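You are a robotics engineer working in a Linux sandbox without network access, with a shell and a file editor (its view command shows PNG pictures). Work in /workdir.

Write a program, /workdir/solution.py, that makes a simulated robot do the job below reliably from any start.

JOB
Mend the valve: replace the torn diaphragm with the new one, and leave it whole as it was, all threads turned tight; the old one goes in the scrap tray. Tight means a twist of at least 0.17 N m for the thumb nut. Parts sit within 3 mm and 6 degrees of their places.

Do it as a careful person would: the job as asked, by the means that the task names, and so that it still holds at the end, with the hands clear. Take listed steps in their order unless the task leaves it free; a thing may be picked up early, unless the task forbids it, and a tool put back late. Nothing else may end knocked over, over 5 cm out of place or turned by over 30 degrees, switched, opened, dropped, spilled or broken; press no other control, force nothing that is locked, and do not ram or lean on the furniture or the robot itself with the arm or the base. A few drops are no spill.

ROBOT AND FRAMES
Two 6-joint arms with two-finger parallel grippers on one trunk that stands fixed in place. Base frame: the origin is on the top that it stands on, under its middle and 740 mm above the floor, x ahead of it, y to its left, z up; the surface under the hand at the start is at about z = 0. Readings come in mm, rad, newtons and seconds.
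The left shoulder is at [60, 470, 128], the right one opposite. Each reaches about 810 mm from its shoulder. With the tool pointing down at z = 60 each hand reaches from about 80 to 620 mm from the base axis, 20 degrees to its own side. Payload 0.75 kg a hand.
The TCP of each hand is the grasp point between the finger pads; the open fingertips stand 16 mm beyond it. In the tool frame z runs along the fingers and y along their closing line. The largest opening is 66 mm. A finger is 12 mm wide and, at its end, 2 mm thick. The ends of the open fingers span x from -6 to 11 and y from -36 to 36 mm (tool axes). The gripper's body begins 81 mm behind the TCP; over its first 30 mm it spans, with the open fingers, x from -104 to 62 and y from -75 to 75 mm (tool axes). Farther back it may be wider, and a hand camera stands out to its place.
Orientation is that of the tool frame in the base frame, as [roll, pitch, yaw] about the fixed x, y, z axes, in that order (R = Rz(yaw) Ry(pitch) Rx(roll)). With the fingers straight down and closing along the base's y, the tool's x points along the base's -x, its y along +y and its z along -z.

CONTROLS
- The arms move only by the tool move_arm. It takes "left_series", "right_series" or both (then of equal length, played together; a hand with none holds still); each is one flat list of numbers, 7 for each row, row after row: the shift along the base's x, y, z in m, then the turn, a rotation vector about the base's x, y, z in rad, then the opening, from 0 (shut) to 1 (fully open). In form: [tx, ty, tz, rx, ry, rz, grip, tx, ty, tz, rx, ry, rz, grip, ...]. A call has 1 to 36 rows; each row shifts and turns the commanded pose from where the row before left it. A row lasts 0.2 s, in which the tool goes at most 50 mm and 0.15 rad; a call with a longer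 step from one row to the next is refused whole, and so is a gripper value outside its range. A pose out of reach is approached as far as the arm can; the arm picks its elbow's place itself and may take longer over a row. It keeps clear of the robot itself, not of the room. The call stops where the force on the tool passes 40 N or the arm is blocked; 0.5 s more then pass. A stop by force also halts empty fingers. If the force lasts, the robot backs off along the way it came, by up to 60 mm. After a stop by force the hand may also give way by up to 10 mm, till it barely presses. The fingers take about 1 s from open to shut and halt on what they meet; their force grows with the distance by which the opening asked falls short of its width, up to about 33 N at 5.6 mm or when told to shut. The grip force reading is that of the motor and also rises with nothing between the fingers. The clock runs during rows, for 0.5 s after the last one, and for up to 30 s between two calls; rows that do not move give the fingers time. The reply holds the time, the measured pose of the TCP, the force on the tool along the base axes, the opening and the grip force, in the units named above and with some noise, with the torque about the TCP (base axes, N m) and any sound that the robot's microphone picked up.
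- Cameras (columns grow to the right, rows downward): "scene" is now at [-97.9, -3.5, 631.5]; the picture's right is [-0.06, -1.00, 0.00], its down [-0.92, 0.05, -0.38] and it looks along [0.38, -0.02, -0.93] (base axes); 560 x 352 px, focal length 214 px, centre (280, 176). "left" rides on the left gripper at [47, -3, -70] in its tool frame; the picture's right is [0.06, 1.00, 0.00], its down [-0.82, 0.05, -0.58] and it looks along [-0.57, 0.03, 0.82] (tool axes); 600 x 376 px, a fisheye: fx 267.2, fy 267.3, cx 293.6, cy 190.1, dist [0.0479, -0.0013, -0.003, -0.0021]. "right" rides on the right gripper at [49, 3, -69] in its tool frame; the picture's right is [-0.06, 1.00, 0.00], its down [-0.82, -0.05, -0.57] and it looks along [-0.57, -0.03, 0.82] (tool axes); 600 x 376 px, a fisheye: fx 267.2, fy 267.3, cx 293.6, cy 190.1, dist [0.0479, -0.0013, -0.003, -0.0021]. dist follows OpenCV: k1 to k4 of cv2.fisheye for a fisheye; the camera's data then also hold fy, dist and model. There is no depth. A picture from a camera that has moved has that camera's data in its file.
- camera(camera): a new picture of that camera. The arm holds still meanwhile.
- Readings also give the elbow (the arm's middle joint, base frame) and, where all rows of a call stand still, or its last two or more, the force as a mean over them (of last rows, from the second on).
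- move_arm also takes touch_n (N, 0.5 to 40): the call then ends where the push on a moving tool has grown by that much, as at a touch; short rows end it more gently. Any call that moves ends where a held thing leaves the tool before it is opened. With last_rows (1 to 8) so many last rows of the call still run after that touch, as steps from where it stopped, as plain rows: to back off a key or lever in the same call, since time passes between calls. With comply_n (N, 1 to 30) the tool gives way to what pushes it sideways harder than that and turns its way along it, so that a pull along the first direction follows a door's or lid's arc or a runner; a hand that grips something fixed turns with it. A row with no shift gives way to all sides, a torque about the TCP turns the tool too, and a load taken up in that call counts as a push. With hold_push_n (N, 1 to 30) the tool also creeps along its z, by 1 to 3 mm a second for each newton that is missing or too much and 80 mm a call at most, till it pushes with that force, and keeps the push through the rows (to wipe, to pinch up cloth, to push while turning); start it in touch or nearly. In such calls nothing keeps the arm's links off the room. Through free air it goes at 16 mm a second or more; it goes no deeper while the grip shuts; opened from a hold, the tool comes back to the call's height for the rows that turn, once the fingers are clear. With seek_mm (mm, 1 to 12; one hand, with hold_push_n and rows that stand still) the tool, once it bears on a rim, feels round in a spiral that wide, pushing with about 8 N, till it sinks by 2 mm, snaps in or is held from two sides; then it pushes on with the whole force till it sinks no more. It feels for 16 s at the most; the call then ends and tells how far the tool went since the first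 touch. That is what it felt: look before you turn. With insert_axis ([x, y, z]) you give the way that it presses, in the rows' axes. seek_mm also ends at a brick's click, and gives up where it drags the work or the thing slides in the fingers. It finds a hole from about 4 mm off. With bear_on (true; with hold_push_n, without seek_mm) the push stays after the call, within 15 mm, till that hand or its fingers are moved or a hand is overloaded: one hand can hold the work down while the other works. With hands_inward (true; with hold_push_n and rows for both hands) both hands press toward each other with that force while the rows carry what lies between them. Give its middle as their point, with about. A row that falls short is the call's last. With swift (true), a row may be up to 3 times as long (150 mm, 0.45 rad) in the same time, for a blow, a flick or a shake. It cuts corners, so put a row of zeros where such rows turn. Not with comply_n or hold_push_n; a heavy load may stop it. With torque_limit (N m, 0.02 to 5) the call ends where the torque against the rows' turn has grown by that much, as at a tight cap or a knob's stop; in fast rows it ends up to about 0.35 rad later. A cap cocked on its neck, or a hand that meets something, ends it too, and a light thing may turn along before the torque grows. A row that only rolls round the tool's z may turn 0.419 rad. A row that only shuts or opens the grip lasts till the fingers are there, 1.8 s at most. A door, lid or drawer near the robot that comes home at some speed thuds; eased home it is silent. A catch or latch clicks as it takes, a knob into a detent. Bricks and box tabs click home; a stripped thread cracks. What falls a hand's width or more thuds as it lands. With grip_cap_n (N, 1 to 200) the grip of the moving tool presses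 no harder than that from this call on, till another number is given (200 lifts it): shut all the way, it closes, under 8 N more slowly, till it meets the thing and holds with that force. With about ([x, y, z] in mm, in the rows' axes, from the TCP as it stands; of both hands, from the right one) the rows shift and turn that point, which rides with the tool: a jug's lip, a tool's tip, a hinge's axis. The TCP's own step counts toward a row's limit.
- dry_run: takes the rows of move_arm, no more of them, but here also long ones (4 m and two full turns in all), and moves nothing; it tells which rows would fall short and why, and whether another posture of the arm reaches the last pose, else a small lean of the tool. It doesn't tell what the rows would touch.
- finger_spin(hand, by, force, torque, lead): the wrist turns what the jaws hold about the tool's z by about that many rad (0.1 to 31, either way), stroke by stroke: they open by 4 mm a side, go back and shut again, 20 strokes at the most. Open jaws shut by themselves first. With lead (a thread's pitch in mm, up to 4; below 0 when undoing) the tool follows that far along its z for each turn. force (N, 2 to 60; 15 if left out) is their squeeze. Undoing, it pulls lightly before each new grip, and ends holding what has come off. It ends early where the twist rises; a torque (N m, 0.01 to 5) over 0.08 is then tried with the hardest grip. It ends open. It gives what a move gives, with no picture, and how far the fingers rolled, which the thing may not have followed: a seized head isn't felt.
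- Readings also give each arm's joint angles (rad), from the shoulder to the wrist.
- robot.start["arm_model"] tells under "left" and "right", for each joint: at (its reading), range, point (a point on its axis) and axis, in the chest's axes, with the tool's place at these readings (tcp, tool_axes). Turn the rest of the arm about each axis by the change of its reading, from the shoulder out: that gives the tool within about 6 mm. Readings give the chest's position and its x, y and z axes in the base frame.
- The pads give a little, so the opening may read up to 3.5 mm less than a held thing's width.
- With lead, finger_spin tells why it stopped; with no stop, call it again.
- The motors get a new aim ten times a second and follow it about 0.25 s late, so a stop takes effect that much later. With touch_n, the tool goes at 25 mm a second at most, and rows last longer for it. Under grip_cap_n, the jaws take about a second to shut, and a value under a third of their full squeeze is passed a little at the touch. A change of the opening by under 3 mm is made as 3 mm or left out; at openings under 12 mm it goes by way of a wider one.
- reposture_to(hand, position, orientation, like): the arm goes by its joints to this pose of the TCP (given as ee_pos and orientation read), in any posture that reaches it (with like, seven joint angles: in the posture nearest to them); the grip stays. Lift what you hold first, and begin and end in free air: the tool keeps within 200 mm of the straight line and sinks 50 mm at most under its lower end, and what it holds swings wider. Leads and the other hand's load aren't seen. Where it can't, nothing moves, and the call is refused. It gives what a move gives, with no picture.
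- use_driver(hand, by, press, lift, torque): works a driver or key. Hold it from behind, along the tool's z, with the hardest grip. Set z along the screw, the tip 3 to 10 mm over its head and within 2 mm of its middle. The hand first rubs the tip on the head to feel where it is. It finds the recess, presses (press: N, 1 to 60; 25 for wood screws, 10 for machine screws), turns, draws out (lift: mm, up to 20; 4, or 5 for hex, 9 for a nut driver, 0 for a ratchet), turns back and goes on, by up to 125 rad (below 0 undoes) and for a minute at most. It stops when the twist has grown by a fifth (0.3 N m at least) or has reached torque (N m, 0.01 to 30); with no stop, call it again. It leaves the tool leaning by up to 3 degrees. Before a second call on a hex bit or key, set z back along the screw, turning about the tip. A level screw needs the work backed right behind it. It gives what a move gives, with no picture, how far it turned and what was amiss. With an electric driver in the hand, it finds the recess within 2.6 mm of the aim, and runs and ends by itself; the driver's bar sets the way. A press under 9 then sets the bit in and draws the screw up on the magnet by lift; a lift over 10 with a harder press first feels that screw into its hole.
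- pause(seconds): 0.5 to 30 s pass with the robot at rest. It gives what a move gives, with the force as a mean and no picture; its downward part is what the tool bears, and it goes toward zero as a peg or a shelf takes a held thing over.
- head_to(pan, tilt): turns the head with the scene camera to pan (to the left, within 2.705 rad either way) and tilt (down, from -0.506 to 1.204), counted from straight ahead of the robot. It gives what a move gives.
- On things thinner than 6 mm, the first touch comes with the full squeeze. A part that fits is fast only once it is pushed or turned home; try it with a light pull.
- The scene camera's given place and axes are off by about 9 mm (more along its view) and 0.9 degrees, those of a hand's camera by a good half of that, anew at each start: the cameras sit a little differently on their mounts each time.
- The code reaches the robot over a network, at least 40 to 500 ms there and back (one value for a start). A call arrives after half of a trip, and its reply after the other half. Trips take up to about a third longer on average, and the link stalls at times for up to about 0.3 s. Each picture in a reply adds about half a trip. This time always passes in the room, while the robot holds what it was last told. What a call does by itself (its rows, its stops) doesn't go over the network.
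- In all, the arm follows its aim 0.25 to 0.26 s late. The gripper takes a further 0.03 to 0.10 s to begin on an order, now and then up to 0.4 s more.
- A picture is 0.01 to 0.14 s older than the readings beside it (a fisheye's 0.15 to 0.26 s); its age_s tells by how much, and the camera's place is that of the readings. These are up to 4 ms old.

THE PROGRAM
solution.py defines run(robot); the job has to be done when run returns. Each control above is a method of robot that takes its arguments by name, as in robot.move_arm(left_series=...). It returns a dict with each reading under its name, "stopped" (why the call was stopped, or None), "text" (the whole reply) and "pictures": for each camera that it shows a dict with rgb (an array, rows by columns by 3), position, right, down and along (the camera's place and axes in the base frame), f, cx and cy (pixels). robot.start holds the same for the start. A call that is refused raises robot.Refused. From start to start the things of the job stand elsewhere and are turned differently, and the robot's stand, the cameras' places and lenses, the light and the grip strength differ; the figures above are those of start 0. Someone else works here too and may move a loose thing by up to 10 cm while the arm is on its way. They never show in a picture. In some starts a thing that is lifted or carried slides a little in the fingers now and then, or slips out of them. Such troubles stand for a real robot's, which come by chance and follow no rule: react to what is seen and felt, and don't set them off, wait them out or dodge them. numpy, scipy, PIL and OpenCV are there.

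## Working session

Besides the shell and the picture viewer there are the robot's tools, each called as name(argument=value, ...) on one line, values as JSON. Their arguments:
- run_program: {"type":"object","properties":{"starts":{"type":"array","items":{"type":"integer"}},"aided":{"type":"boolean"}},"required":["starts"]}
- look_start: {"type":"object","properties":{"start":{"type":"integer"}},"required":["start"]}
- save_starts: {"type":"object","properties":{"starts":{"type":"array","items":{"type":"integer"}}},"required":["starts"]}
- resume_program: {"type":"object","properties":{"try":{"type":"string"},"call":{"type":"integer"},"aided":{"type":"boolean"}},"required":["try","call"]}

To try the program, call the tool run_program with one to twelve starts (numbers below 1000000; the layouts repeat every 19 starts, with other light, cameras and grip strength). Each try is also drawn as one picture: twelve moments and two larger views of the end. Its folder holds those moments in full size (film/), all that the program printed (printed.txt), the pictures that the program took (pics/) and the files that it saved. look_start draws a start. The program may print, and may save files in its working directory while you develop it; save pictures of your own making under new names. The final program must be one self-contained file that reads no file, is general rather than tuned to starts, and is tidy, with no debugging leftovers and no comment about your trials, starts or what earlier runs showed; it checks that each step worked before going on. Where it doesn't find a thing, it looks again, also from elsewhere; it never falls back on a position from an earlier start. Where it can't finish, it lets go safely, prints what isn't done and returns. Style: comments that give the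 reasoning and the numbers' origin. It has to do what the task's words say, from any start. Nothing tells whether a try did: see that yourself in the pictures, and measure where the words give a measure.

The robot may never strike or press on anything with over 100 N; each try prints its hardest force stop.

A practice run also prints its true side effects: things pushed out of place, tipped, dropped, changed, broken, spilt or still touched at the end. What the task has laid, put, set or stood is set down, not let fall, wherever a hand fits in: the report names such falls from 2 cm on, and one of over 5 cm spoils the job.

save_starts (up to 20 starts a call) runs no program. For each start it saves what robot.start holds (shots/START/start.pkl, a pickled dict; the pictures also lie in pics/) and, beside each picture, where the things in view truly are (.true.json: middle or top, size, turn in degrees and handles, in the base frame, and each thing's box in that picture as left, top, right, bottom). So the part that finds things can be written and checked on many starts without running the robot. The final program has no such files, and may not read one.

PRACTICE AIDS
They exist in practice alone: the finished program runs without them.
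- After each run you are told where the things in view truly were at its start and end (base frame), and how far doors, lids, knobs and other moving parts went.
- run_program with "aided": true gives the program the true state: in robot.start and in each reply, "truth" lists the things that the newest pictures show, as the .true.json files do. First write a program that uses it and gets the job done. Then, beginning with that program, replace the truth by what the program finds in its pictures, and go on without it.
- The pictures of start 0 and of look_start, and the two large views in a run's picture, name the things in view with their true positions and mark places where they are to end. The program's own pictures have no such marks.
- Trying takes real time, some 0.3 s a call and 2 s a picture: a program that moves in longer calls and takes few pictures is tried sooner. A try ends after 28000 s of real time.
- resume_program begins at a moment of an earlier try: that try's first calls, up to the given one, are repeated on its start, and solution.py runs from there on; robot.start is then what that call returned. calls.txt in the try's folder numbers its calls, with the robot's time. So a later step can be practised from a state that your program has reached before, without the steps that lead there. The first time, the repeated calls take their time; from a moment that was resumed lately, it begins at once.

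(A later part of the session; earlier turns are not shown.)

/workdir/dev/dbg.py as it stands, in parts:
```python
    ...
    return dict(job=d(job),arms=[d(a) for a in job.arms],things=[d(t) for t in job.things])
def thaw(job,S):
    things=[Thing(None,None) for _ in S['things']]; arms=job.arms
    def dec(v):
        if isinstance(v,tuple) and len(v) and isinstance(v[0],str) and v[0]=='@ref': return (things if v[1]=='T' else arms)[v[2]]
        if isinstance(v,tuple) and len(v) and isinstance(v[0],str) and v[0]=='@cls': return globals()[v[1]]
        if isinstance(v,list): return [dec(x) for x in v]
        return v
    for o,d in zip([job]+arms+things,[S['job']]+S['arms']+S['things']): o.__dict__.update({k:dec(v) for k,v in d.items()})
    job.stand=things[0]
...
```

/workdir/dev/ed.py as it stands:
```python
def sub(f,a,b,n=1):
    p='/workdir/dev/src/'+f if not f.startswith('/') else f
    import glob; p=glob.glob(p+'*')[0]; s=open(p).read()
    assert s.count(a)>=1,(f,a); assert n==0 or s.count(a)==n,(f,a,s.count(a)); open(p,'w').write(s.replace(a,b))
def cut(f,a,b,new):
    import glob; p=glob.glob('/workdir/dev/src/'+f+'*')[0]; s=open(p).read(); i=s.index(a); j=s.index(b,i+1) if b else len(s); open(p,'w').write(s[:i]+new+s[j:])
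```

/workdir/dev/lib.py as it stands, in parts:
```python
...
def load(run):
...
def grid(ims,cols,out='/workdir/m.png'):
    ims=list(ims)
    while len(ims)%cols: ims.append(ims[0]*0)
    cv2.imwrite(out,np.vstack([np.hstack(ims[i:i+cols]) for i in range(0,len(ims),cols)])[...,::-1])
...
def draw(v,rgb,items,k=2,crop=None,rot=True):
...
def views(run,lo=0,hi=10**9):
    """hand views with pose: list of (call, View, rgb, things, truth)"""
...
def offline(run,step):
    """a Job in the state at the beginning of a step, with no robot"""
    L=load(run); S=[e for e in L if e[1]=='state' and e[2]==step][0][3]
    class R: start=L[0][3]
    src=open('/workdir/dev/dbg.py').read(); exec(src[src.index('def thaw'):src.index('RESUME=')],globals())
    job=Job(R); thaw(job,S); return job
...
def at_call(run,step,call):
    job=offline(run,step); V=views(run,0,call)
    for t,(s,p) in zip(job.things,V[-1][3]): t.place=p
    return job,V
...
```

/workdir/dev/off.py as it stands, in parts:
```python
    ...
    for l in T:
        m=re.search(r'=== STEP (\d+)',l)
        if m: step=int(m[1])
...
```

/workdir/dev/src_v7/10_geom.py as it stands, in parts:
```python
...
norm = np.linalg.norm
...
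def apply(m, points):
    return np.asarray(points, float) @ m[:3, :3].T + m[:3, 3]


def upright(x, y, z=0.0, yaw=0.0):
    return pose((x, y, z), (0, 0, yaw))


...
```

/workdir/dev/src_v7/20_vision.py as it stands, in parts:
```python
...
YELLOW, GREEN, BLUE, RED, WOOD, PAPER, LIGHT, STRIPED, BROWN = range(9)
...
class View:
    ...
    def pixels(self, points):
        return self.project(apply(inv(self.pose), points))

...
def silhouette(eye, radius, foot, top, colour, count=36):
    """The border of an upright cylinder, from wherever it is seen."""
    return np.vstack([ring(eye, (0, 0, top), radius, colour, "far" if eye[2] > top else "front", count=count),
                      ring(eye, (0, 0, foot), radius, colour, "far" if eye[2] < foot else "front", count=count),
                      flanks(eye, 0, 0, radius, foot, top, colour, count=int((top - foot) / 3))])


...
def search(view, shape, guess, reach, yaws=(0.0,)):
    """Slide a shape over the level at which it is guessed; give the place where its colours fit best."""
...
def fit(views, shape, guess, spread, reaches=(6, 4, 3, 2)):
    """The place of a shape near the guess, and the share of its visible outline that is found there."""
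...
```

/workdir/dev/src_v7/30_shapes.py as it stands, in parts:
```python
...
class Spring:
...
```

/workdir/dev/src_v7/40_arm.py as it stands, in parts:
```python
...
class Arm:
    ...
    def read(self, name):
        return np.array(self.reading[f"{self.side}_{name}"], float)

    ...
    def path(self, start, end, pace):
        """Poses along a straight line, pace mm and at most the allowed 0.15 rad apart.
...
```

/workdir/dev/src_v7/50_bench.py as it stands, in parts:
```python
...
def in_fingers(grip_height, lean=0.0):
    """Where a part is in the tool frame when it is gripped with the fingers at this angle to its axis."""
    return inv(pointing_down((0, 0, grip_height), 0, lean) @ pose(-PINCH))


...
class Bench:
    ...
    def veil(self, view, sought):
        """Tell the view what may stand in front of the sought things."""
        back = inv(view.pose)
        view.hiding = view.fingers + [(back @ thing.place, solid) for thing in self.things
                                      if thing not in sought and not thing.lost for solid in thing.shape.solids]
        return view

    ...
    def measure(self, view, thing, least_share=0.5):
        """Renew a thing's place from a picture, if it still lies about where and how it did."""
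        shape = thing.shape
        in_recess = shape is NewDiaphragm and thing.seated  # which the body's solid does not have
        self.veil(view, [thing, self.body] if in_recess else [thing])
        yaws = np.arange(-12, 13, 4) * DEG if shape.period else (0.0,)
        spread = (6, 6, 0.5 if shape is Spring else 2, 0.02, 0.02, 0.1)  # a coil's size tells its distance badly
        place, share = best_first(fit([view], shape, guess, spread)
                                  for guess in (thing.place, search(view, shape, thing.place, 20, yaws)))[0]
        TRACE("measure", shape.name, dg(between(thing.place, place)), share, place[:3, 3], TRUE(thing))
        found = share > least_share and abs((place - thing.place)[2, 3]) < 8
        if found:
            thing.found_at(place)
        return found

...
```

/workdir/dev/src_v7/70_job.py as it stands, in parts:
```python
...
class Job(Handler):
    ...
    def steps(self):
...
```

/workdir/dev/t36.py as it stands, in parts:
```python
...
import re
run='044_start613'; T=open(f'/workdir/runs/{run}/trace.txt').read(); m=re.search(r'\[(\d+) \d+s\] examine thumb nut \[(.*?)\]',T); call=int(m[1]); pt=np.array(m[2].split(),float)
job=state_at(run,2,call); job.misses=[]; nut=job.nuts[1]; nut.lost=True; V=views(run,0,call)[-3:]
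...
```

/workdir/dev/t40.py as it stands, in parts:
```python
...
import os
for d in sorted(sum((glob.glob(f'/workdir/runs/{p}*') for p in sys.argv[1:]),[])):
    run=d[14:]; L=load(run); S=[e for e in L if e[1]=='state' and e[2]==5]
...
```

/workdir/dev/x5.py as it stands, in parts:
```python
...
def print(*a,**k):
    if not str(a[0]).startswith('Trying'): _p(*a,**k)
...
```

```bash
cd /workdir/dev; cat src/30_shapes.py; cat t37.py
```

```text
# ----------------------------------------------------------------- shapes
# Sizes in mm, measured by fitting these outlines to hand camera pictures from several sides.

STUDS = [(42.0, 42.0), (-42.0, -42.0), (42.0, -42.0), (-42.0, 42.0)]  # crosswise, as a flange is done up
BODY_TOP = 70.0
NUT_SEAT = 78.0
STUD_TOP = 91.0
TIPS = 16.0  # the fingertips stand this far beyond the TCP
WIDEST = 66.0
SIDES = np.array([(1, 0, 0), (0, 1, 0), (-1, 0, 0), (0, -1, 0)])


def finger_outline(opening):
    """Three straight edges of each finger in the tool frame: its end, its far side and its back."""
    rows = []
    for way in (1, -1):
        def at(x, out, z):
            return x, way * (opening / 2 + out), z
        rows += [line(at(6.5, 0.07, 16.2), at(-0.5, -0.04, 15.9), (0, way, 0), LIGHT, 8),
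                 line(at(-2.0, 0.15, 13.9), at(-23.0, 6.1, -44.5), (0, way, 0), LIGHT, 24),
                 line(at(9.0, 3.3, 13.15), at(15.3, 16.7, -17.65), (-1, -way, 0), LIGHT, 20)]
    return np.vstack(rows)


@functools.lru_cache(maxsize=None)
def finger_solids(opening):
    blade = [(-1.3, 0, 16), (8.3, 0, 16), (-1.3, 2, 16), (8.4, 2, 16), (-28, 7.5, -58), (35, 7.5, -58),
             (-10, 21, -27), (17, 21, -27), (-28, 34, -58), (30, 34, -58)]
    knuckle = list(itertools.product((15, 34), (6, 36), (-62, -36)))
    return [Solid([(x, way * (opening / 2 + out), z) for x, out, z in corners])
            for way in (1, -1) for corners in (blade, knuckle)]


def square(eye, half, foot, top, colour, fades=1, corner=6):
    """The silhouette of a square slab: the lower edge of the sides that show, else the upper one."""
    rows = []
    if eye[2] < foot:
        foot, top = top, foot
    for out in SIDES:
        middle = half * out + (0, 0, foot if eye @ out > half else top)
        along = (half - corner) * np.cross(out, (0, 0, 1))
        rows.append(line(middle - along, middle + along, fades * out, colour, 20))
    return np.vstack(rows)


# A shape's origin is the middle of its foot. period is the turn after which it looks the same (0 if
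# it is round), and middle the height about which its colour lies. The pads take it grip_height above
# its foot, where it has this width. rests are the tilts, in degrees, at which it can lie on a level top.

class Nut:
    name, colour, period, middle, rests = "thumb nut", YELLOW, 0, 10.0, (0, 47, 90, 180)
    radius, height, grip_height, width = 12.4, 15.0, 10.0, 23.0
    solids = [drum(radius, 5, height), drum(7, 0, 5)]

    @staticmethod
    def outline(eye):
        # Brass on brass shows no edge, so each part's border counts only where the other is not behind it.
        head, collar = silhouette(eye, 12.4, 5, 15, YELLOW, 48), silhouette(eye, 7, 0, 5, YELLOW, 24)
        rows = [own[np.isinf(other.entry(eye, 2 * own[:, :3] - eye, 0.5))]
                for own, other in zip((collar, head), Nut.solids)]
        if eye[2] - 10 > 0.4 * norm(eye[:2]):
            rows.append(ring(eye, (0, 0, 15), 3.0, YELLOW, fades=-1, count=18))
        elif 10 - eye[2] > 0.4 * norm(eye[:2]):  # in the collar, the bore turns dark only 0.9 mm down
            rows.append(ring(eye, eye * (0.9, 0.9, 0) / -eye[2], 3.25, YELLOW, fades=-1, count=18))
        return np.vstack(rows)


class Bonnet:
    name, colour, period, middle, rests = "bonnet", GREEN, 90 * DEG, 8.0, (0, 121)
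    radius, height, grip_height, width = 76.0, 72.0, 50.0, 29.5
    solids = [block((-54, 54), (-54, 54), (0, 8)), drum(24, 8, 34), drum(15, 34, height)]

    @staticmethod
    def outline(eye):
        return np.vstack([square(eye, 54, 0.3, 7.8, GREEN), ring(eye, (0, 0, 45.4), 15, YELLOW, "near"),
                          ring(eye, (0, 0, 60.4), 15, YELLOW, "near", -1)])


class Spring:
    name, colour, period, middle, rests = "spring", STRIPED, 0, 13.0, (0, 90)
    radius, height, grip_height, width = 11.0, 26.0, 14.0, 20.0
    solids = [drum(10.7, 0.5, 25.5)]

    @staticmethod
    def outline(eye):
        return silhouette(eye, 10.7, 0.8, 25.2, STRIPED)


class NewDiaphragm:
    name, colour, period, middle, rests = "new diaphragm", BLUE, 0, 3.0, (0, 140, 180)
    radius, height, grip_height, width = 29.0, 24.0, 13.0, 14.0
    solids = [drum(radius, 0, 6), drum(7, 6, height)]

    @classmethod
    def outline(cls, eye):
        face, back = (6, 2) if eye[2] > 3 else (0, 4)
        return np.vstack([ring(eye, (0, 0, face), 28.65, cls.colour, "far", count=60),
                          ring(eye, (0, 0, back), 28.65, cls.colour, "front", count=60),
                          ring(eye, (0, 0, 6), 7, cls.colour, "front", -1, 24),
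                          ring(eye, (0, 0, 24), 7, LIGHT, "far", count=24)])


class TornDiaphragm(NewDiaphragm):
    name, colour = "torn diaphragm", BROWN


class Tray:
    name, colour, period = "scrap tray", RED, 90 * DEG
    radius, height, floor = 85.0, 22.0, 4.0
    solids = [Solid(apply(upright(0, 0, 0, k * period), block((54, 60), (-60, 60), (0, 22)).corners))
              for k, period in enumerate([period] * 4)]

    @staticmethod
    def outline(eye):
        return square(eye, 59.8, 0, 22, RED, corner=12)


class Leaflet:
    """An A3 sheet on an easel; its origin is the middle of the sheet's foot, and it leans toward x."""

    name, colour = "leaflet", PAPER
    solids = [Solid([(x, y, z) for x, z in ((0, 0), (135, 265), (138, 0)) for y in (-210, 210)]),
              block((0, 193), (-210, 210), (0, 3))]
    # Points on the lower part of the sheet: on bare paper, and on its two large drawings.
    blank = [(135 * k, y, 265 * k) for k in (0.06, 0.38) for y in (-170, -130, -90, -50, -20, 70, 160)]
    drawings = [(135 * k, y, 265 * k) for k in (0.2, 0.27) for y in (-145, -125, -105, 15, 30, 45)]

    @staticmethod
    def outline(eye):
        return np.vstack([line((0, -205, 0), (0, 205, 0), (-1, 0, 0), PAPER, 40)]
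                         + [line((0, 210 * way, 0), (68, 210 * way, 133), (0, way, 0), PAPER, 20) for way in (1, -1)])


class Body:
    """The valve's body, its pipes (along y) and the board that they are screwed to."""

    pipes = block((-28, 28), (-134, 134), (11, 62))
    solids = [block((-54, 54), (-54, 54), (58, BODY_TOP)), pipes, block((-50, 50), (-130, 130), (0, 11)),
              *(drum(2.9, BODY_TOP, STUD_TOP, x, y) for x, y in STUDS)]

    @staticmethod
    def outline(eye):
        rows = [square(eye, 54, 57.8, 69.7, LIGHT, -1)]
        for out in SIDES:
            middle, along = (50, 130, 0) * out, (45, 120, 0) * np.cross(out, (0, 0, 1))
            # Where the board's side shows, its upper and lower edge can't be told apart.
            if (eye - middle) @ out < 8:
                rows.append(line(middle - along + (0, 0, 11), middle + along + (0, 0, 11), out, WOOD, 24))
        for x, y in STUDS:
            rows += [flanks(eye, x, y, 2.9, 72, 85, LIGHT, count=8),
                     ring(eye, (x, y, STUD_TOP), 2.2, LIGHT, "far", count=16),
                     ring(eye, (x, y, BODY_TOP), 2.9, LIGHT, "near", count=16)]
        return np.vstack(rows)


class Stand:
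    """The robot's own fixed parts: the arms' feet, and the camera's mast, which leans back."""

    solids = [drum(47, 0, 68), drum(32, 68, 124),
              Solid([(x + dx, y, z) for x, z in ((0, 124), (-150, 500)) for dx in (-18, 18) for y in (-16, 16)]),
              *(solid for y in (470, -470) for solid in (drum(108, 0, 18, 60, y), drum(75, 18, 150, 60, y),
                                                         block((-150, 0), (y - 55, y + 55), (0, 60))))]


class Assembly:
    """Several shapes, each at its place in a common frame."""

    def __init__(self, members):
        self.members = members
        self.solids = [Solid(apply(place, solid.corners)) for shape, place in members for solid in shape.solids]

    def outline(self, eye):
        rows = []
        for shape, place in self.members:
            own = shape.outline(apply(inv(place), eye))
            turn = place[:3, :3].T
            rows.append(np.c_[apply(place, own[:, :3]), own[:, 3:6] @ turn, own[:, 6:9] @ turn, own[:, 9]])
        return np.vstack(rows)


class Valve(Assembly):
    name, colour, period, radius = "valve", GREEN, 180 * DEG, 76.0

    def __init__(self):
        super().__init__([(Body, np.eye(4)), (Bonnet, upright(0, 0, BODY_TOP))]
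                         + [(Nut, upright(x, y, NUT_SEAT)) for x, y in STUDS])


def sightings(view, shape, level, spread=(10, 10, 3, 0.005, 0.005, 0.1)):
    """Every place where the shape stands on the bench, with its share of fitting edges, best first.

    level is about the height at which its colour shows. The leaflet's drawings have the same colours,
    but not the size and the perspective that the real things would have there.
    """
    found = []
    for blob in blobs(view.classes[shape.colour] > 0.5, 10)[:12]:
        middle = view.on_level(blob.mean(0), level)
        if norm(middle) < 700:
            yaws = np.arange(0, shape.period + DEG, 6 * DEG)
            guess = search(view, shape, upright(*middle[:2]), min(24, shape.radius), yaws)
            found.append(fit([view], shape, guess, spread, (8, 6, 4, 3, 2)))
    return best_first(found)


def leaflet_sightings(view):
    """The same for the leaflet: any straight border of paper may be its foot, from either corner on."""
    def paper(place, points):
        pixels = view.pixels(apply(place, points))
        return (sample(view.classes, np.array([PAPER]), pixels[None])[0] * view.inside(pixels)).mean()

    found = []
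    for border in cv2.findContours((view.classes[PAPER] > 0.5).astype(np.uint8), cv2.RETR_LIST,
                                   cv2.CHAIN_APPROX_SIMPLE)[-2]:
        corners = view.on_level(cv2.approxPolyDP(border, 2, True)[:, 0], 0)
        for a, b in zip(corners, np.roll(corners, 1, 0)):
            if 70 < norm(b - a) < 480 and norm(a) < 750:
                yaw = np.arctan2(a[0] - b[0], b[1] - a[1])
                for end, way in ((a, 1), (b, -1)):
                    guess = upright(*end, yaw) @ pose((0, 210 * way, 0))
                    place, share = fit([view], Leaflet, guess, (30, 30, 10, 0.02, 0.02, 0.1), (10, 8, 6, 4, 3))
                    share *= len(visible_outline(view, Leaflet, place)) / len(Leaflet.outline(None))
                    found.append((place, share * (paper(place, Leaflet.blank) - paper(place, Leaflet.drawings))))
    return best_first(found)


def best_of(found, least_share):
    return found[0][0] if found and found[0][1] > least_share else None


def mount_from_fingers(shots, given):
    """The camera's true pose in the tool frame, from pictures of the fingers at known openings."""
    steps = np.arange(-16, 16.1, 2)
    shifts = np.array(list(itertools.product(steps, repeat=3)))
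    score = 0
    for opening, view in shots:
        outline = finger_outline(opening)
        _, normals = in_picture(view, outline, inv(given))
        trials = view.project(apply(inv(given), outline[:, None, :3] - shifts))
        score = score + contrast(view, outline, trials, normals, 3) + contrast(view, outline, trials, normals, 6)
    twist = np.r_[shifts[score.argmax()], 0, 0, 0]
    sightings = [(view, finger_outline(opening), lambda t: inv(moved(given, t))) for opening, view in shots]
    for reach in (8, 5, 3, 2):
        twist, share = refine(sightings, twist, np.array([5, 5, 5, 0.01, 0.01, 0.01]), reach)
    return moved(given, twist), share


from lib import *
run=sys.argv[1]; calls=list(map(int,sys.argv[3:]))
grid([draw(v,rgb,[(globals()[s],p) for s,p in th if s in sys.argv[2]],.8) for n,v,rgb,th,tr in views(run,min(calls),max(calls)) if n in calls or len(calls)==2],3)
```

```bash
cd /workdir/dev; cat > t41.py <<'E'
from lib import *
ims=[]
for run,calls in (('047_start528',(847,871,929)),('047_start530',(786,807,866)),('047_start531',(793,815,884))):
    for n,v,rgb,th,tr in views(run,min(calls),max(calls)):
        if n not in calls: continue
        job,_=at_call(run,9,n); t=job.spring
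        if n!=calls[0]: job.veil(v,[t]); job.measure(v,t)
        im=draw(v,rgb,[(Spring,t.place)],3,rot=False); c=(v.pixels(apply(t.place,(0,0,13)))*3).astype(int)
        im=cv2.getRectSubPix(im,(400,330),(float(c[0]),float(c[1])))[::-1,::-1]; ims.append(im)
grid(ims,3)
E
python3 t41.py
```

```text
(no output)
```

View /workdir/m.png

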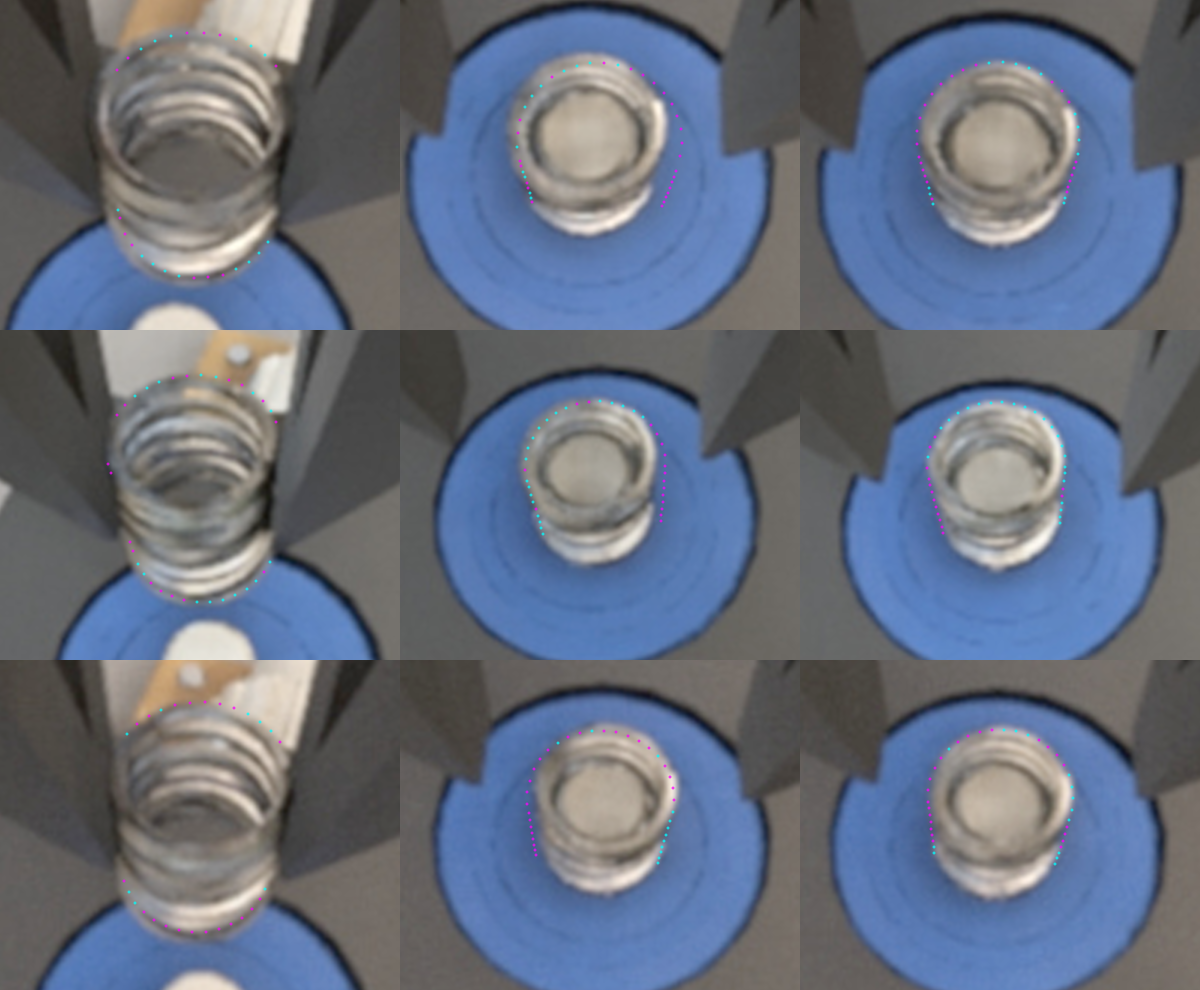

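```bash
cd /workdir/dev; cat src/20_vision.py | sed -n 1,254p
```

```text
# ----------------------------------------------------------------- seeing

YELLOW, GREEN, BLUE, RED, WOOD, PAPER, LIGHT, STRIPED, BROWN = range(9)


def ramp(value, low, high):
    return np.clip((value - low) / (high - low), 0, 1)


class View:
    """A picture, its lens, and the pose that its camera is believed to have."""

    def __init__(self, data):
        self.pose = frame(data["position"], np.array([data["right"], data["down"], data["along"]]).T)
        self.focal = np.array([data["f"], data.get("fy", data["f"])])
        self.centre = np.array([data["cx"], data["cy"]])
        self.dist = data.get("dist")
        self.size = np.array(data["rgb"].shape[1::-1])
        self.fingers, self.hiding = [], []  # (pose in the camera's frame, solid) of what is in the way

        # The grey bench fills much of every picture, so it is the white balance: it becomes 1, 1, 1.
        rgb = data["rgb"].astype(np.float32)
        sample = cv2.blur(rgb, (5, 5))[::4, ::4].reshape(-1, 3) + 1
        if self.dist is not None:
            sample = sample[:len(sample) // 2]
        grey = sample[(sample.min(1) > 0.7 * sample.max(1))
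                      & (sample.mean(1) > 0.5 * np.percentile(sample.mean(1), 90))]
        rgb /= np.median(grey if len(grey) else sample, axis=0)

        # Plain colour differences place an edge without bias ...
        r, g, b = cv2.split(rgb)
        self.shades = [r + 0.3 * g - 1.3 * b, 2 * g - 1.3 * r - 0.7 * b, b - r, (r - g) / (r + 0.1), r - b,
                       np.maximum(r, 0.7), (r + g + b) / 3]
        # ... and ratios, which shadows leave alone, tell what a pixel belongs to (0 to 1). Yellowness
        # and redness are 0.40 and 0.13 on brass, 0.25 and 0.22 on wood, 0.09 and 0.05 on the paper.
        r, g, b = cv2.split(cv2.GaussianBlur(rgb, (0, 0), 0.8))
        most = np.maximum(np.maximum(r, g), b) + 0.1
        yellowness, redness = (np.minimum(r, g) - b) / most, (r - np.maximum(g, b)) / most
        brass = ramp(yellowness - abs(redness), 0.1, 0.2)
        self.classes = [brass,
                        ramp((g - np.maximum(r, b)) / most, 0.06, 0.18),
                        ramp((b - np.maximum(r, g)) / most, 0.15, 0.3),
                        ramp(redness, 0.3, 0.45),
                        ramp(np.minimum(yellowness, redness), 0.07, 0.12) * (1 - brass),
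                        ramp((r - b) / most, 0.04, 0.08) * ramp(redness, 0.14, 0.1) * ramp(r, 0.95, 1.1),
                        ramp((r + g + b) / 3, 0.25, 0.8)]
        # Bright steel is as grey as the bench. Its narrow streaks tell it, where a plain edge has none.
        light, disc = (r + g + b) / 3, cv2.getStructuringElement(cv2.MORPH_ELLIPSE, (9, 9))
        streaks = cv2.morphologyEx(light, cv2.MORPH_CLOSE, disc) - cv2.morphologyEx(light, cv2.MORPH_OPEN, disc)
        steel = ramp(streaks - np.median(streaks), 0.04, 0.12) * (1 - np.max(self.classes[:WOOD], axis=0))
        # Old rubber has the hue of wood, and has to stand out against the red tray as well.
        self.shades += [steel, 4 * np.clip(np.minimum(yellowness, redness), 0, 0.2)]
        self.classes += [steel, self.classes[WOOD]]
        self.bare = (abs(r - b) + abs(r - g) < 0.2 * most) & (g > 0.5) & (self.classes[PAPER] < 0.5)

    def bend(self, angle):
        return np.polyval(np.r_[self.dist[::-1], 1], angle ** 2)

    def project(self, points):
        """Points in the camera's frame to pixels."""
        if self.dist is None:
            return points[..., :2] / np.maximum(points[..., 2:], 1) * self.focal + self.centre
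        radius = np.hypot(points[..., :1], points[..., 1:2]) + 1e-9
        angle = np.arctan2(radius, points[..., 2:])
        return points[..., :2] / radius * angle * self.bend(np.minimum(angle, 1.3)) * self.focal + self.centre

    def pixels(self, points):
        return self.project(apply(inv(self.pose), points))

    def on_level(self, pixels, z):
        """Where the rays through these pixels meet the height z."""
        flat = (np.asarray(pixels, float) - self.centre) / self.focal
        radius = norm(flat, axis=-1, keepdims=True) + 1e-9
        angle = np.arctan(radius)
        if self.dist is not None:
            for _ in range(6):
                angle = radius / self.bend(angle)
        rays = np.concatenate([flat / radius * np.sin(angle), np.cos(angle)], -1) @ self.pose[:3, :3].T
        return self.pose[:3, 3] + rays * (z - self.pose[2, 3]) / np.minimum(rays[..., 2:], -0.01)

    def inside(self, pixels, border=4):
        within = ((pixels > border) & (pixels < self.size - 1 - border)).all(-1)
        if self.dist is not None:  # the fisheye's circle ends 1.17 focal lengths out
            within &= norm((pixels - self.centre) / self.focal, axis=-1) < 1.12
        return within

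    def clear(self, points):
        """Which points of the camera's frame lie in the picture and not behind the hand or its load."""
        seen = self.inside(self.project(points))
        for place, solid in self.hiding:
            back = inv(place)
            seen &= np.isinf(solid.entry(back[:3, 3], apply(back, points), 1.0))
        return seen


def blobs(mask, least):
    """The pixels of each patch in a mask, largest first."""
    count, labels, stats, _ = cv2.connectedComponentsWithStats(mask.astype(np.uint8))
    order = sorted(range(1, count), key=lambda i: -stats[i, cv2.CC_STAT_AREA])
    return [np.argwhere(labels == i)[:, ::-1] for i in order if stats[i, cv2.CC_STAT_AREA] >= least]


def sample(layers, colours, pixels):
    """For each edge point (row), the layer of its colour at several pixels (columns)."""
    out = np.zeros(pixels.shape[:2], np.float32)
    for colour in np.unique(colours):
        rows = colours == colour
        out[rows] = cv2.remap(layers[int(colour)], pixels[rows].astype(np.float32), None,
                              cv2.INTER_LINEAR, borderMode=cv2.BORDER_REPLICATE)
    return out


# An outline is an array with one row for each edge point: its place, the edge's direction,
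# the direction in which its colour fades, and that colour.

def ring(eye, centre, radius, colour, side="all", fades=1, count=36):
    """A level circle; side picks the part that faces the eye (front; near, if squarely) or faces away."""
    angles = np.arange(count) * 2 * np.pi / count
    out = np.c_[np.cos(angles), np.sin(angles), np.zeros(count)]
    points = centre + radius * out
    facing = ((eye - points) * out).sum(1) / norm(eye - points, axis=1)
    keep = {"all": facing < 2, "near": facing > 0.25, "front": facing > 0, "far": facing < 0}[side]
    return np.c_[points, np.cross((0, 0, 1), out), fades * out, np.full(count, colour)][keep]


def line(a, b, fades, colour, count):
    a, b = np.array(a, float), np.array(b, float)
    points = a + (b - a) * (np.arange(count)[:, None] + 0.5) / count
    return np.c_[points, np.tile(np.r_[(b - a) / norm(b - a), fades, colour], (count, 1))]


def flanks(eye, x, y, radius, foot, top, colour, fades=1, count=5):
    """The two sides of an upright cylinder's silhouette."""
    away = np.hypot(eye[0] - x, eye[1] - y)
    if away < 1.3 * radius:
        return np.zeros((0, 10))
    rows = []
    for way in (1, -1):
        angle = np.arctan2(eye[1] - y, eye[0] - x) + way * np.arccos(radius / away)
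        out = np.array([np.cos(angle), np.sin(angle), 0])
        rows.append(line((x, y, foot) + radius * out, (x, y, top) + radius * out, fades * out, colour, count))
    return np.vstack(rows)


def silhouette(eye, radius, foot, top, colour, count=36):
    """The border of an upright cylinder, from wherever it is seen."""
    return np.vstack([ring(eye, (0, 0, top), radius, colour, "far" if eye[2] > top else "front", count=count),
                      ring(eye, (0, 0, foot), radius, colour, "far" if eye[2] < foot else "front", count=count),
                      flanks(eye, 0, 0, radius, foot, top, colour, count=int((top - foot) / 3))])


def visible_outline(view, shape, place):
    """The outline points of a shape at this place (base frame) that the view can see."""
    to_camera = inv(view.pose) @ place
    eye = inv(to_camera)[:3, 3]
    outline = shape.outline(eye)
    seen = view.clear(apply(to_camera, outline[:, :3]))
    for solid in shape.solids:  # shrunk a little, or a body would hide its own edges
        seen &= np.isinf(solid.entry(eye, outline[:, :3], -0.4))
    return outline[seen]


def in_picture(view, outline, to_camera):
    """The outline's pixels, and its normals in the picture, pointing where the colour fades."""
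    pixels, ahead, aside = (view.project(apply(to_camera, outline[:, :3] + 0.1 * step))
                            for step in (0, outline[:, 3:6], outline[:, 6:9]))
    normals = (ahead - pixels)[:, ::-1] * (1, -1)
    normals /= norm(normals, axis=1, keepdims=True) + 1e-12
    return pixels, normals * np.sign((normals * (aside - pixels)).sum(1, keepdims=True))


def find_edges(view, outline, to_camera, reach):
    """For each outline point, the steepest fade of its colour within reach pixels along the normal."""
    pixels, normals = in_picture(view, outline, to_camera)
    steps = np.arange(-reach - 1.5, reach + 1.6, 0.5)
    profile = sample(view.shades, outline[:, 9], pixels[:, None] + normals[:, None] * steps[:, None])
    fade = -2 * gaussian_filter1d(profile, 1.4, axis=1, order=1, mode="nearest")
    best = fade[:, 3:-3].argmax(1) + 3
    before, peak, after = (fade[np.arange(len(best)), best + k] for k in (-1, 0, 1))
    found = (peak >= before) & (peak >= after) & (peak > 0.05)  # the grain makes up to 0.04 a pixel
    offset = steps[best] + 0.25 * (before - after) / np.minimum(before - 2 * peak + after, -1e-6)
    return found, (pixels + normals * offset[:, None])[found], normals[found]


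def contrast(view, outline, pixels, normals, width):
    """How well the colours change across the outline (-1 to 1), for each column of trial pixels."""
    step = width * normals[:, None]
    return (sample(view.classes, outline[:, 9], pixels - step)
            - sample(view.classes, outline[:, 9], pixels + step)).mean(0)


def search(view, shape, guess, reach, yaws=(0.0,)):
    """Slide a shape over the level at which it is guessed; give the place where its colours fit best."""
    steps = np.linspace(-reach, reach, 2 * min(12, int(reach)) + 1)
    shifts = np.array([(x, y, 0) for x in steps for y in steps])
    best, best_score = guess, 0.0
    for yaw in yaws:
        place = moved(guess, np.r_[0, 0, 0, 0, 0, yaw])
        outline = visible_outline(view, shape, place)
        if len(outline) < 8:
            continue
        _, normals = in_picture(view, outline, inv(view.pose) @ place)
        trials = view.pixels(apply(place, outline[:, :3])[:, None] + shifts)
        score = contrast(view, outline, trials, normals, 2) + contrast(view, outline, trials, normals, 5)
        score -= 0.002 * norm(shifts, axis=1)  # of places that fit alike, the nearest
        if score.max() > best_score:
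            best, best_score = pose(shifts[score.argmax()]) @ place, score.max()
    return best


def refine(sightings, twist, spread, reach):
    """Robust Gauss-Newton steps that lay outlines on the edges found near them.

    sightings holds (view, outline, twist -> pose in the camera's frame); spread is how far each
    entry of the twist is expected to lie from zero. Gives the twist and the share of points that fit.
    """
    edges = [find_edges(view, outline, to_camera(twist), reach) for view, outline, to_camera in sightings]

    def misfit(t):
        return np.concatenate([((view.project(apply(to_camera(t), outline[found, :3])) - pixels) * normals).sum(1)
                               for (view, outline, to_camera), (found, pixels, normals) in zip(sightings, edges)])

    error = misfit(twist)
    slopes = np.array([(misfit(twist + 1e-3 * step) - error) * 1e3 for step in np.diag(spread)]).T
    step = np.zeros(len(twist))
    for scale in np.geomspace(reach / 2, max(0.35, reach / 6), 6):
        # Neighbouring edge points err together, so each counts as if good to 0.7 pixel only.
        weighted = slopes.T / (1 + ((error + slopes @ step) / scale) ** 2) / max(0.7, scale) ** 2
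        step = -np.linalg.solve(weighted @ slopes + np.eye(len(twist)), weighted @ error + twist / spread)
    twist = twist + step * spread
    view, outline, to_camera = sightings[0]
    rough = 1.0 if outline[0, 9] == STRIPED else 0.45  # mm by which a coil, or a knurl, departs from its outline
    tolerance = max(0.9, rough * view.focal[0] / norm(to_camera(twist)[:3, 3]))
    return twist, (abs(misfit(twist)) < tolerance).sum() / sum(len(outline) for _, outline, _ in sightings)


def fit(views, shape, guess, spread, reaches=(6, 4, 3, 2)):
    """The place of a shape near the guess, and the share of its visible outline that is found there."""
    spread = np.array(spread, float)
    twist, share = np.zeros(6), 0.0
    for reach in reaches:
        sightings = [(view, visible_outline(view, shape, moved(guess, twist)),
                      lambda t, back=inv(view.pose): back @ moved(guess, t)) for view in views]
        sightings = [sighting for sighting in sightings if len(sighting[1]) >= 12]
        if not sightings:
            return guess, 0.0
        twist, share = refine(sightings, twist, spread, reach)
    return moved(guess, twist), share


def best_first(fits):
    return sorted(fits, key=lambda place_and_share: -place_and_share[1])
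```

```bash
cd /workdir/dev; cp -r src src_v8; cat > /tmp/e.py <<'E'
import sys; sys.path.insert(0,'/workdir/dev')
from ed import *
sub('50','''        in_recess = shape is NewDiaphragm and thing.seated  # which the body's solid does not have
        self.veil(view, [thing, self.body] if in_recess else [thing])
''','''        # What it is seated in does not hide it, though the solids, which have no recesses, would.
        self.veil(view, [thing] + [other for other in self.things if other.landmark and thing.seated])
''')
E
python3 /tmp/e.py; cat > t42.py <<'E'
from lib import *
import re,os
res={}
for d in sorted(sum((glob.glob(f'/workdir/runs/{p}*') for p in sys.argv[1:]),[])):
    run=d[14:]; T=open(d+'/trace.txt').read().splitlines(); L=load(run); V=views(run); step=0; seat=False
    class R: start=L[0][3]
    src=open('/workdir/dev/dbg.py').read(); exec(src[src.index('def thaw'):src.index('RESUME=')],globals())
    for l in T:
        m=re.search(r'STEP (\d+)',l)
        if m: step=int(m[1])
        if ' SEAT ' in l: seat=True
        if seat and ' measure ' in l:
            seat=False; n=int(l[1:].split()[0]); S=[e for e in L if e[1]=='state' and e[2]==step]; W=[w for w in V if w[0]==n]
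            if not S or not W: continue
            job=Job(R); thaw(job,S[0][3])
            for t,(s,p) in zip(job.things,W[-1][3]): t.place=p; t.lost=False
            t=job.steps()[step-1][2]; p=t.place; out=[]
            def TRACE(*a): out.append(a)
            job.measure(W[-1][1],t); res.setdefault(t.shape.name,[]).append((norm(out[-1][2][:2]),out[-1][2][2],out[-1][3]))
for k,v in res.items():
    v=np.array(v); print(k,len(v),'off',np.percentile(v[:,0],[50,90,100]),'dz',np.percentile(v[:,1],[0,50,100]),'share',np.percentile(v[:,2],[0,10,50]))
E
(SRC=src_v8 python3 t42.py 041 047 > /tmp/a.txt &  python3 t42.py 041 047 > /tmp/b.txt; wait); cat /tmp/a.txt /tmp/b.txt
```

```text
bash:  9570 Killed                     python3 t42.py 041 047 > /tmp/b.txt
Traceback (most recent call last):
  File "/workdir/dev/t42.py", line 19, in <module>
    job.measure(W[-1][1],t); res.setdefault(t.shape.name,[]).append((norm(out[-1][2][:2]),out[-1][2][2],out[-1][3]))
                                                                          ~~~^^^^
IndexError: list index out of range
```

```bash
cd /workdir/dev; cat > t42.py <<'E'
from lib import *
import re,os,lib
res={}
for d in sorted(sum((glob.glob(f'/workdir/runs/{p}*') for p in sys.argv[1:]),[])):
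    run=d[14:]; T=open(d+'/trace.txt').read().splitlines(); L=load(run); lib.load=lambda r:L; step=0; seat=False
    class R: start=L[0][3]
    src=open('/workdir/dev/dbg.py').read(); exec(src[src.index('def thaw'):src.index('RESUME=')],globals())
    for l in T:
        m=re.search(r'STEP (\d+)',l)
        if m: step=int(m[1])
        if ' SEAT ' in l: seat=True
        if seat and ' measure ' in l:
            seat=False; n=int(l[1:].split()[0]); S=[e for e in L if e[1]=='state' and e[2]==step]; W=views(run,n,n)
            if not S or not W: continue
            job=Job(R); thaw(job,S[0][3])
            for t,(s,p) in zip(job.things,W[-1][3]): t.place=p; t.lost=False
            t=job.steps()[step-1][2]; p=t.place; out=[]
            lib.TRACE=lambda *a: out.append(a)
            job.measure(W[-1][1],t); res.setdefault(t.shape.name,[]).append((norm(out[-1][2][:2]),out[-1][2][2],out[-1][3]))
for k,v in res.items():
    v=np.array(v); print(k,len(v),'off',np.percentile(v[:,0],[50,90,100]),'dz',np.percentile(v[:,1],[0,50,100]),'share',np.percentile(v[:,2],[0,10,50]))
E
(SRC=src_v8 python3 t42.py 041 047 > /tmp/a.txt &  python3 t42.py 041 047 > /tmp/b.txt; wait); cat /tmp/a.txt /tmp/b.txt
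```

```text
new diaphragm 24 off [0.68 0.86 0.96] dz [-2.29 -1.47 -0.23] share [0.82 0.86 0.96]
spring 26 off [1.8  2.86 3.98] dz [-0.42 -0.32 -0.05] share [0.61 0.7  0.82]
bonnet 23 off [0.7  1.09 1.45] dz [-0.55 -0.12  0.49] share [0.95 0.97 1.  ]
thumb nut 92 off [0.42 0.76 1.38] dz [-1.14 -0.03  0.96] share [0.75 0.83 0.92]
new diaphragm 24 off [0.68 0.86 0.96] dz [-2.29 -1.47 -0.23] share [0.82 0.86 0.96]
spring 26 off [0.91 1.19 1.53] dz [-0.89 -0.7  -0.1 ] share [0.62 0.65 0.88]
bonnet 23 off [0.7  1.09 1.45] dz [-0.59 -0.12  0.49] share [0.95 0.97 1.  ]
thumb nut 92 off [0.42 0.76 1.38] dz [-1.14 -0.03  0.96] share [0.75 0.83 0.92]
```

```bash
cd /workdir/dev; grep -H -E "(hold spring|MOUTH spring).*TRUE" ../runs/0[23]*/trace.txt | tail -30 | sed 's/  */ /g; s/..\/runs\///; s/.trace.txt//' | cut -c1-200
```

```text
039_start12:[826 1210s] hold spring [ 1.24 0.09 -0.84 0.23 1.51 -0. ] 0.811 [ 3.95 0.17 26.1 ] TRUE [310 276 46] yaw -53.0 tilt 1 mine [312.8 273.3 44.7]
039_start12:[859 1264s] hold spring [-1.55 0.13 2.72 -0.51 0.66 1.38] 0.71 [ 2.95 13.03 14.75] TRUE [338 292 44] yaw 1.0 tilt 90 mine [338.4 290.8 46.2]
039_start12:[864 1271s] hold spring [-2.98 -0.05 5.86 -0.34 0.06 -0.04] 0.677 [-0.02 12.98 20.61] TRUE [244 348 33] yaw -79.0 tilt 92 mine [246. 348.1 31. ]
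039_start12:[930 1396s] hold spring [-2.35 -0.29 5.74 -0.23 0.2 -0.6 ] 0.757 [-12.52 -1.25 24.25] TRUE [220 354 44] yaw -76.0 tilt 90 mine [224.1 354.1 45.3]
039_start12:[933 1402s] hold spring [-0.23 -0. 0.34 0.16 -0. 0.41] 0.694 [-12.75 -1.26 24.58] TRUE [315 285 46] yaw 33.0 tilt 28 mine [317.9 283.9 41.1]
039_start12:[973 1474s] hold spring [ 0.48 -0.48 -1.24 1.38 0.46 -0.01] 0.933 [ 4.12 -0.48 25.51] TRUE [307 300 46] yaw 34.0 tilt 1 mine [307.4 298.5 43.6]
039_start12:[976 1480s] hold spring [-0.79 0.11 1.63 0.06 -0.89 -0.01] 0.9 [ 3.33 -0.37 27.14] TRUE [214 139 122] yaw 128.0 tilt 3 mine [214.4 137.5 120.2]
039_start12:[989 1495s] MOUTH spring [ 0.49 -0.55 12.26 0.8 0.04 0.11] TRUE [208 152 98] yaw 128.0 tilt 3 mine [210.4 150.5 95.3]
039_start12:[1018 1528s] hold spring [-2.19 -0.21 1.76 0.09 -0.83 -0. ] 0.833 [ 2.43 -0.26 29.69] TRUE [210 152 115] yaw 127.0 tilt 0 mine [210.7 153. 115.7]
039_start12:[1023 1534s] hold spring [ 0.54 -0.16 -0.48 -0.13 -0.77 -0. ] 0.938 [ 2.97 -0.41 29.21] TRUE [193 348 33] yaw 142.0 tilt 1 mine [198.4 349.5 32.1]
039_start12:[1042 1556s] hold spring [-2.33 -0.85 3.8 -0.66 -0.71 -0. ] 0.935 [ 0.07 -0.86 31.46] TRUE [188 357 48] yaw 142.0 tilt 0 mine [192.6 359.8 48.1]
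039_start12:[1046 1563s] hold spring [-0.89 0.21 0.36 -0.57 0.68 -0.01] 0.839 [-0.82 -0.66 31.81] TRUE [213 140 123] yaw 113.0 tilt 1 mine [212.6 137.4 118.2]
039_start12:[1055 1573s] MOUTH spring [-0.18 0.76 13.72 0.73 0.48 0.13] TRUE [210 155 102] yaw 113.0 tilt 2 mine [209.9 151.8 96.7]
039_start41:[628 847s] hold spring [ 2.09 -0.16 -2.32 -0.54 0.38 0. ] 0.625 [ 4.94 -0.17 26.54] TRUE [ 91 -153 114] yaw 97.0 tilt 1 mine [ 91.6 -152.8 114.4]
039_start41:[633 852s] hold spring [-3. -0.15 3.96 -0.59 -1. 0. ] 0.935 [ 1.94 -0.32 30.5 ] TRUE [201 -17 28] yaw 112.0 tilt 1 mine [201.2 -18.3 30.5]
039_start41:[721 970s] hold spring [-0.71 -0.03 -0.47 -0.51 0.06 0. ] 0.931 [ 2.44 -0.02 26.25] TRUE [199 -23 42] yaw 113.0 tilt 1 mine [199.2 -23.8 40.8]
039_start41:[725 976s] hold spring [-1.72 0.04 1.73 0.18 -0.51 0. ] 0.885 [ 0.72 0.03 27.98] TRUE [ 94 -137 125] yaw 97.0 tilt 1 mine [ 94.3 -136.8 125. ]
039_start41:[732 983s] MOUTH spring [-0.24 -1.4 13.56 -1.45 0.36 0.23] TRUE [ 89 -154 99] yaw 97.0 tilt 1 mine [ 90.3 -152.6 96.6]
039_start41:[749 1001s] hold spring [-0.27 0.25 0.02 -1.76 -0.38 -0. ] 0.767 [ 2.91 0.14 27.2 ] TRUE [ 92 -154 115] yaw 98.0 tilt 0 mine [ 91.9 -154.3 114.9]
039_start41:[782 1060s] hold spring [-0.79 -0.02 -0.04 -0.13 0.1 0. ] 0.788 [ 2.23 -0.03 27.07] TRUE [187 -36 41] yaw 111.0 tilt 1 mine [186.9 -35.5 39. ]
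039_start41:[787 1066s] hold spring [-0.48 -0.3 0.76 -0.52 0.26 0. ] 0.906 [ 1.75 -0.33 27.83] TRUE [ 222 -199 35] yaw 36.0 tilt 0 mine [ 221.7 -198.3 34.4]
039_start41:[808 1088s] hold spring [-1.11 -0.41 0.55 1.04 -0.44 0. ] 0.906 [ 1.66 -0.41 27.35] TRUE [ 218 -205 46] yaw 36.0 tilt 1 mine [ 218.8 -205.3 45.2]
039_start41:[837 1144s] hold spring [-0.6 -0.02 -0.11 -0.35 0.05 0. ] 0.943 [ 2.8 0. 27.29] TRUE [ 163 -277 47] yaw 29.0 tilt 1 mine [ 163.4 -277.6 45.7]
039_start41:[840 1149s] hold spring [-1.45 -0.45 2.7 0.36 -0.74 0. ] 0.871 [ 1.35 -0.45 29.98] TRUE [ 97 -137 119] yaw -62.0 tilt 3 mine [ 97.2 -136.5 118.1]
039_start41:[849 1158s] MOUTH spring [ 0.16 -0.81 13.29 -0.64 -0.05 -0.52] TRUE [ 90 -153 100] yaw -63.0 tilt 1 mine [ 90.7 -152.2 96.3]
039_start41:[866 1176s] hold spring [-7.49 -0.26 1.7 -0.44 -0.79 -0. ] 0.852 [-4.27 -0.14 29.22] TRUE [ 89 -152 115] yaw -81.0 tilt 1 mine [ 88. -155.8 113.8]
039_start41:[872 1183s] hold spring [ 0.98 -0.06 0.32 0.65 0.23 0.01] 0.692 [-3.29 -0.2 29.55] TRUE [201 -21 36] yaw -66.0 tilt 1 mine [201.8 -18. 33. ]
039_start41:[904 1216s] hold spring [-0.69 -0.34 0.68 -0.35 -0.68 -0.01] 0.828 [ 1.57 -0.35 27.65] TRUE [199 -22 40] yaw -68.0 tilt 1 mine [200.1 -21.3 39.4]
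039_start41:[908 1221s] hold spring [-1.22 -0.18 2.34 -0.38 -1.01 -0.01] 0.786 [ 0.35 -0.54 30. ] TRUE [ 93 -139 124] yaw -83.0 tilt 1 mine [ 94. -138.1 122.8]
039_start41:[923 1236s] MOUTH spring [-0.36 0.06 13.74 -1.04 0.09 0.59] TRUE [ 87 -152 100] yaw -82.0 tilt 3 mine [ 90.2 -151.2 96.7]
```

```bash
cd /workdir/dev; cat > t43.py <<'E'
from lib import *
import re,os,lib
H=[];M=[]
def arr(s): return np.array(s.split(),float)
for d in sorted(sum((glob.glob(f'/workdir/runs/{p}*') for p in sys.argv[1:]),[])):
    run=d[14:]; T=open(d+'/trace.txt').read().splitlines(); L=load(run); lib.load=lambda r:L; first=None
    for l in T:
        if ' closed ' in l: first=None
        m=re.match(r'\[(\d+) \d+s\] (hold|measure) spring \[(.*?)\] (\S+) \[(.*?)\]',l)
        if not m: continue
        n=int(m[1]); W=views(run,n,n)
        if not W or float(m[4])<.5: continue
        v=W[-1][1]; v.shades=[s if i==STRIPED else None for i,s in enumerate(v.shades)]; v.classes=v.shades; v.bare=None
        if m[2]=='hold':
            if first is None: first=arr(m[5])-arr(m[3])[:3]
            if norm(first-(3.3,0,27.5))>3: continue
            h=in_fingers(14); h[:3,3]=first; v.pose=v.mount; H.append((v,h))
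        elif abs(arr(m[5])[2])<3: M.append((v,upright(*arr(m[5])[:2])))
print(len(H),len(M))
for r,f in ((10.7,.8),(10.4,.8),(10.4,1.3),(10.7,1.5),(10.7,2.2),(10.2,.8),(10.5,1.6)):
    Spring.outline=staticmethod(lambda eye:silhouette(eye,r,f,26-f,STRIPED))
    R=[]
    for v,h in H:
        p,s=fit([v],Spring,h,(3,1,3,.02,.04,.02)); R.append(np.r_[(p-h)[:3,3],s])
    R=np.array(R); Q=[]
    for v,h in M:
        p,s=fit([v],Spring,h,(6,6,.5,.02,.02,.1)); Q.append(np.r_[(p-h)[:3,3],s])
    Q=np.array(Q)
    print(r,f,'hold med',np.median(R,0),'sd',R.std(0),'p10 share',np.percentile(R[:,3],10).round(2),'| measure z',np.median(Q[:,2]).round(2),'share',np.percentile(Q[:,3],[0,10,50]))
E
python3 t43.py 041 047
```

```text
102 50
10.7 0.8 hold med [-1.51 -0.05  1.6   0.86] sd [1.34 0.33 1.68 0.12] p10 share 0.67 | measure z -0.0 share [0.52 0.67 0.79]
10.4 0.8 hold med [-0.97 -0.07  0.7   0.84] sd [1.21 0.3  1.57 0.11] p10 share 0.69 | measure z 0.15 share [0.56 0.69 0.79]
10.4 1.3 hold med [-0.75 -0.05  0.26  0.84] sd [1.19 0.31 1.57 0.11] p10 share 0.67 | measure z 0.18 share [0.55 0.68 0.8 ]
10.7 1.5 hold med [-1.05 -0.01  0.88  0.86] sd [1.32 0.31 1.69 0.1 ] p10 share 0.7 | measure z 0.1 share [0.54 0.68 0.8 ]
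10.7 2.2 hold med [-0.76 -0.01  0.37  0.9 ] sd [0.91 0.37 1.32 0.14] p10 share 0.65 | measure z 0.04 share [0.54 0.61 0.73]
10.2 0.8 hold med [-0.75 -0.1   0.4   0.83] sd [1.12 0.26 1.55 0.1 ] p10 share 0.67 | measure z 0.22 share [0.54 0.68 0.81]
10.5 1.6 hold med [-0.57 -0.05  0.41  0.86] sd [1.15 0.36 1.24 0.11] p10 share 0.67 | measure z 0.1 share [0.52 0.62 0.78]
```

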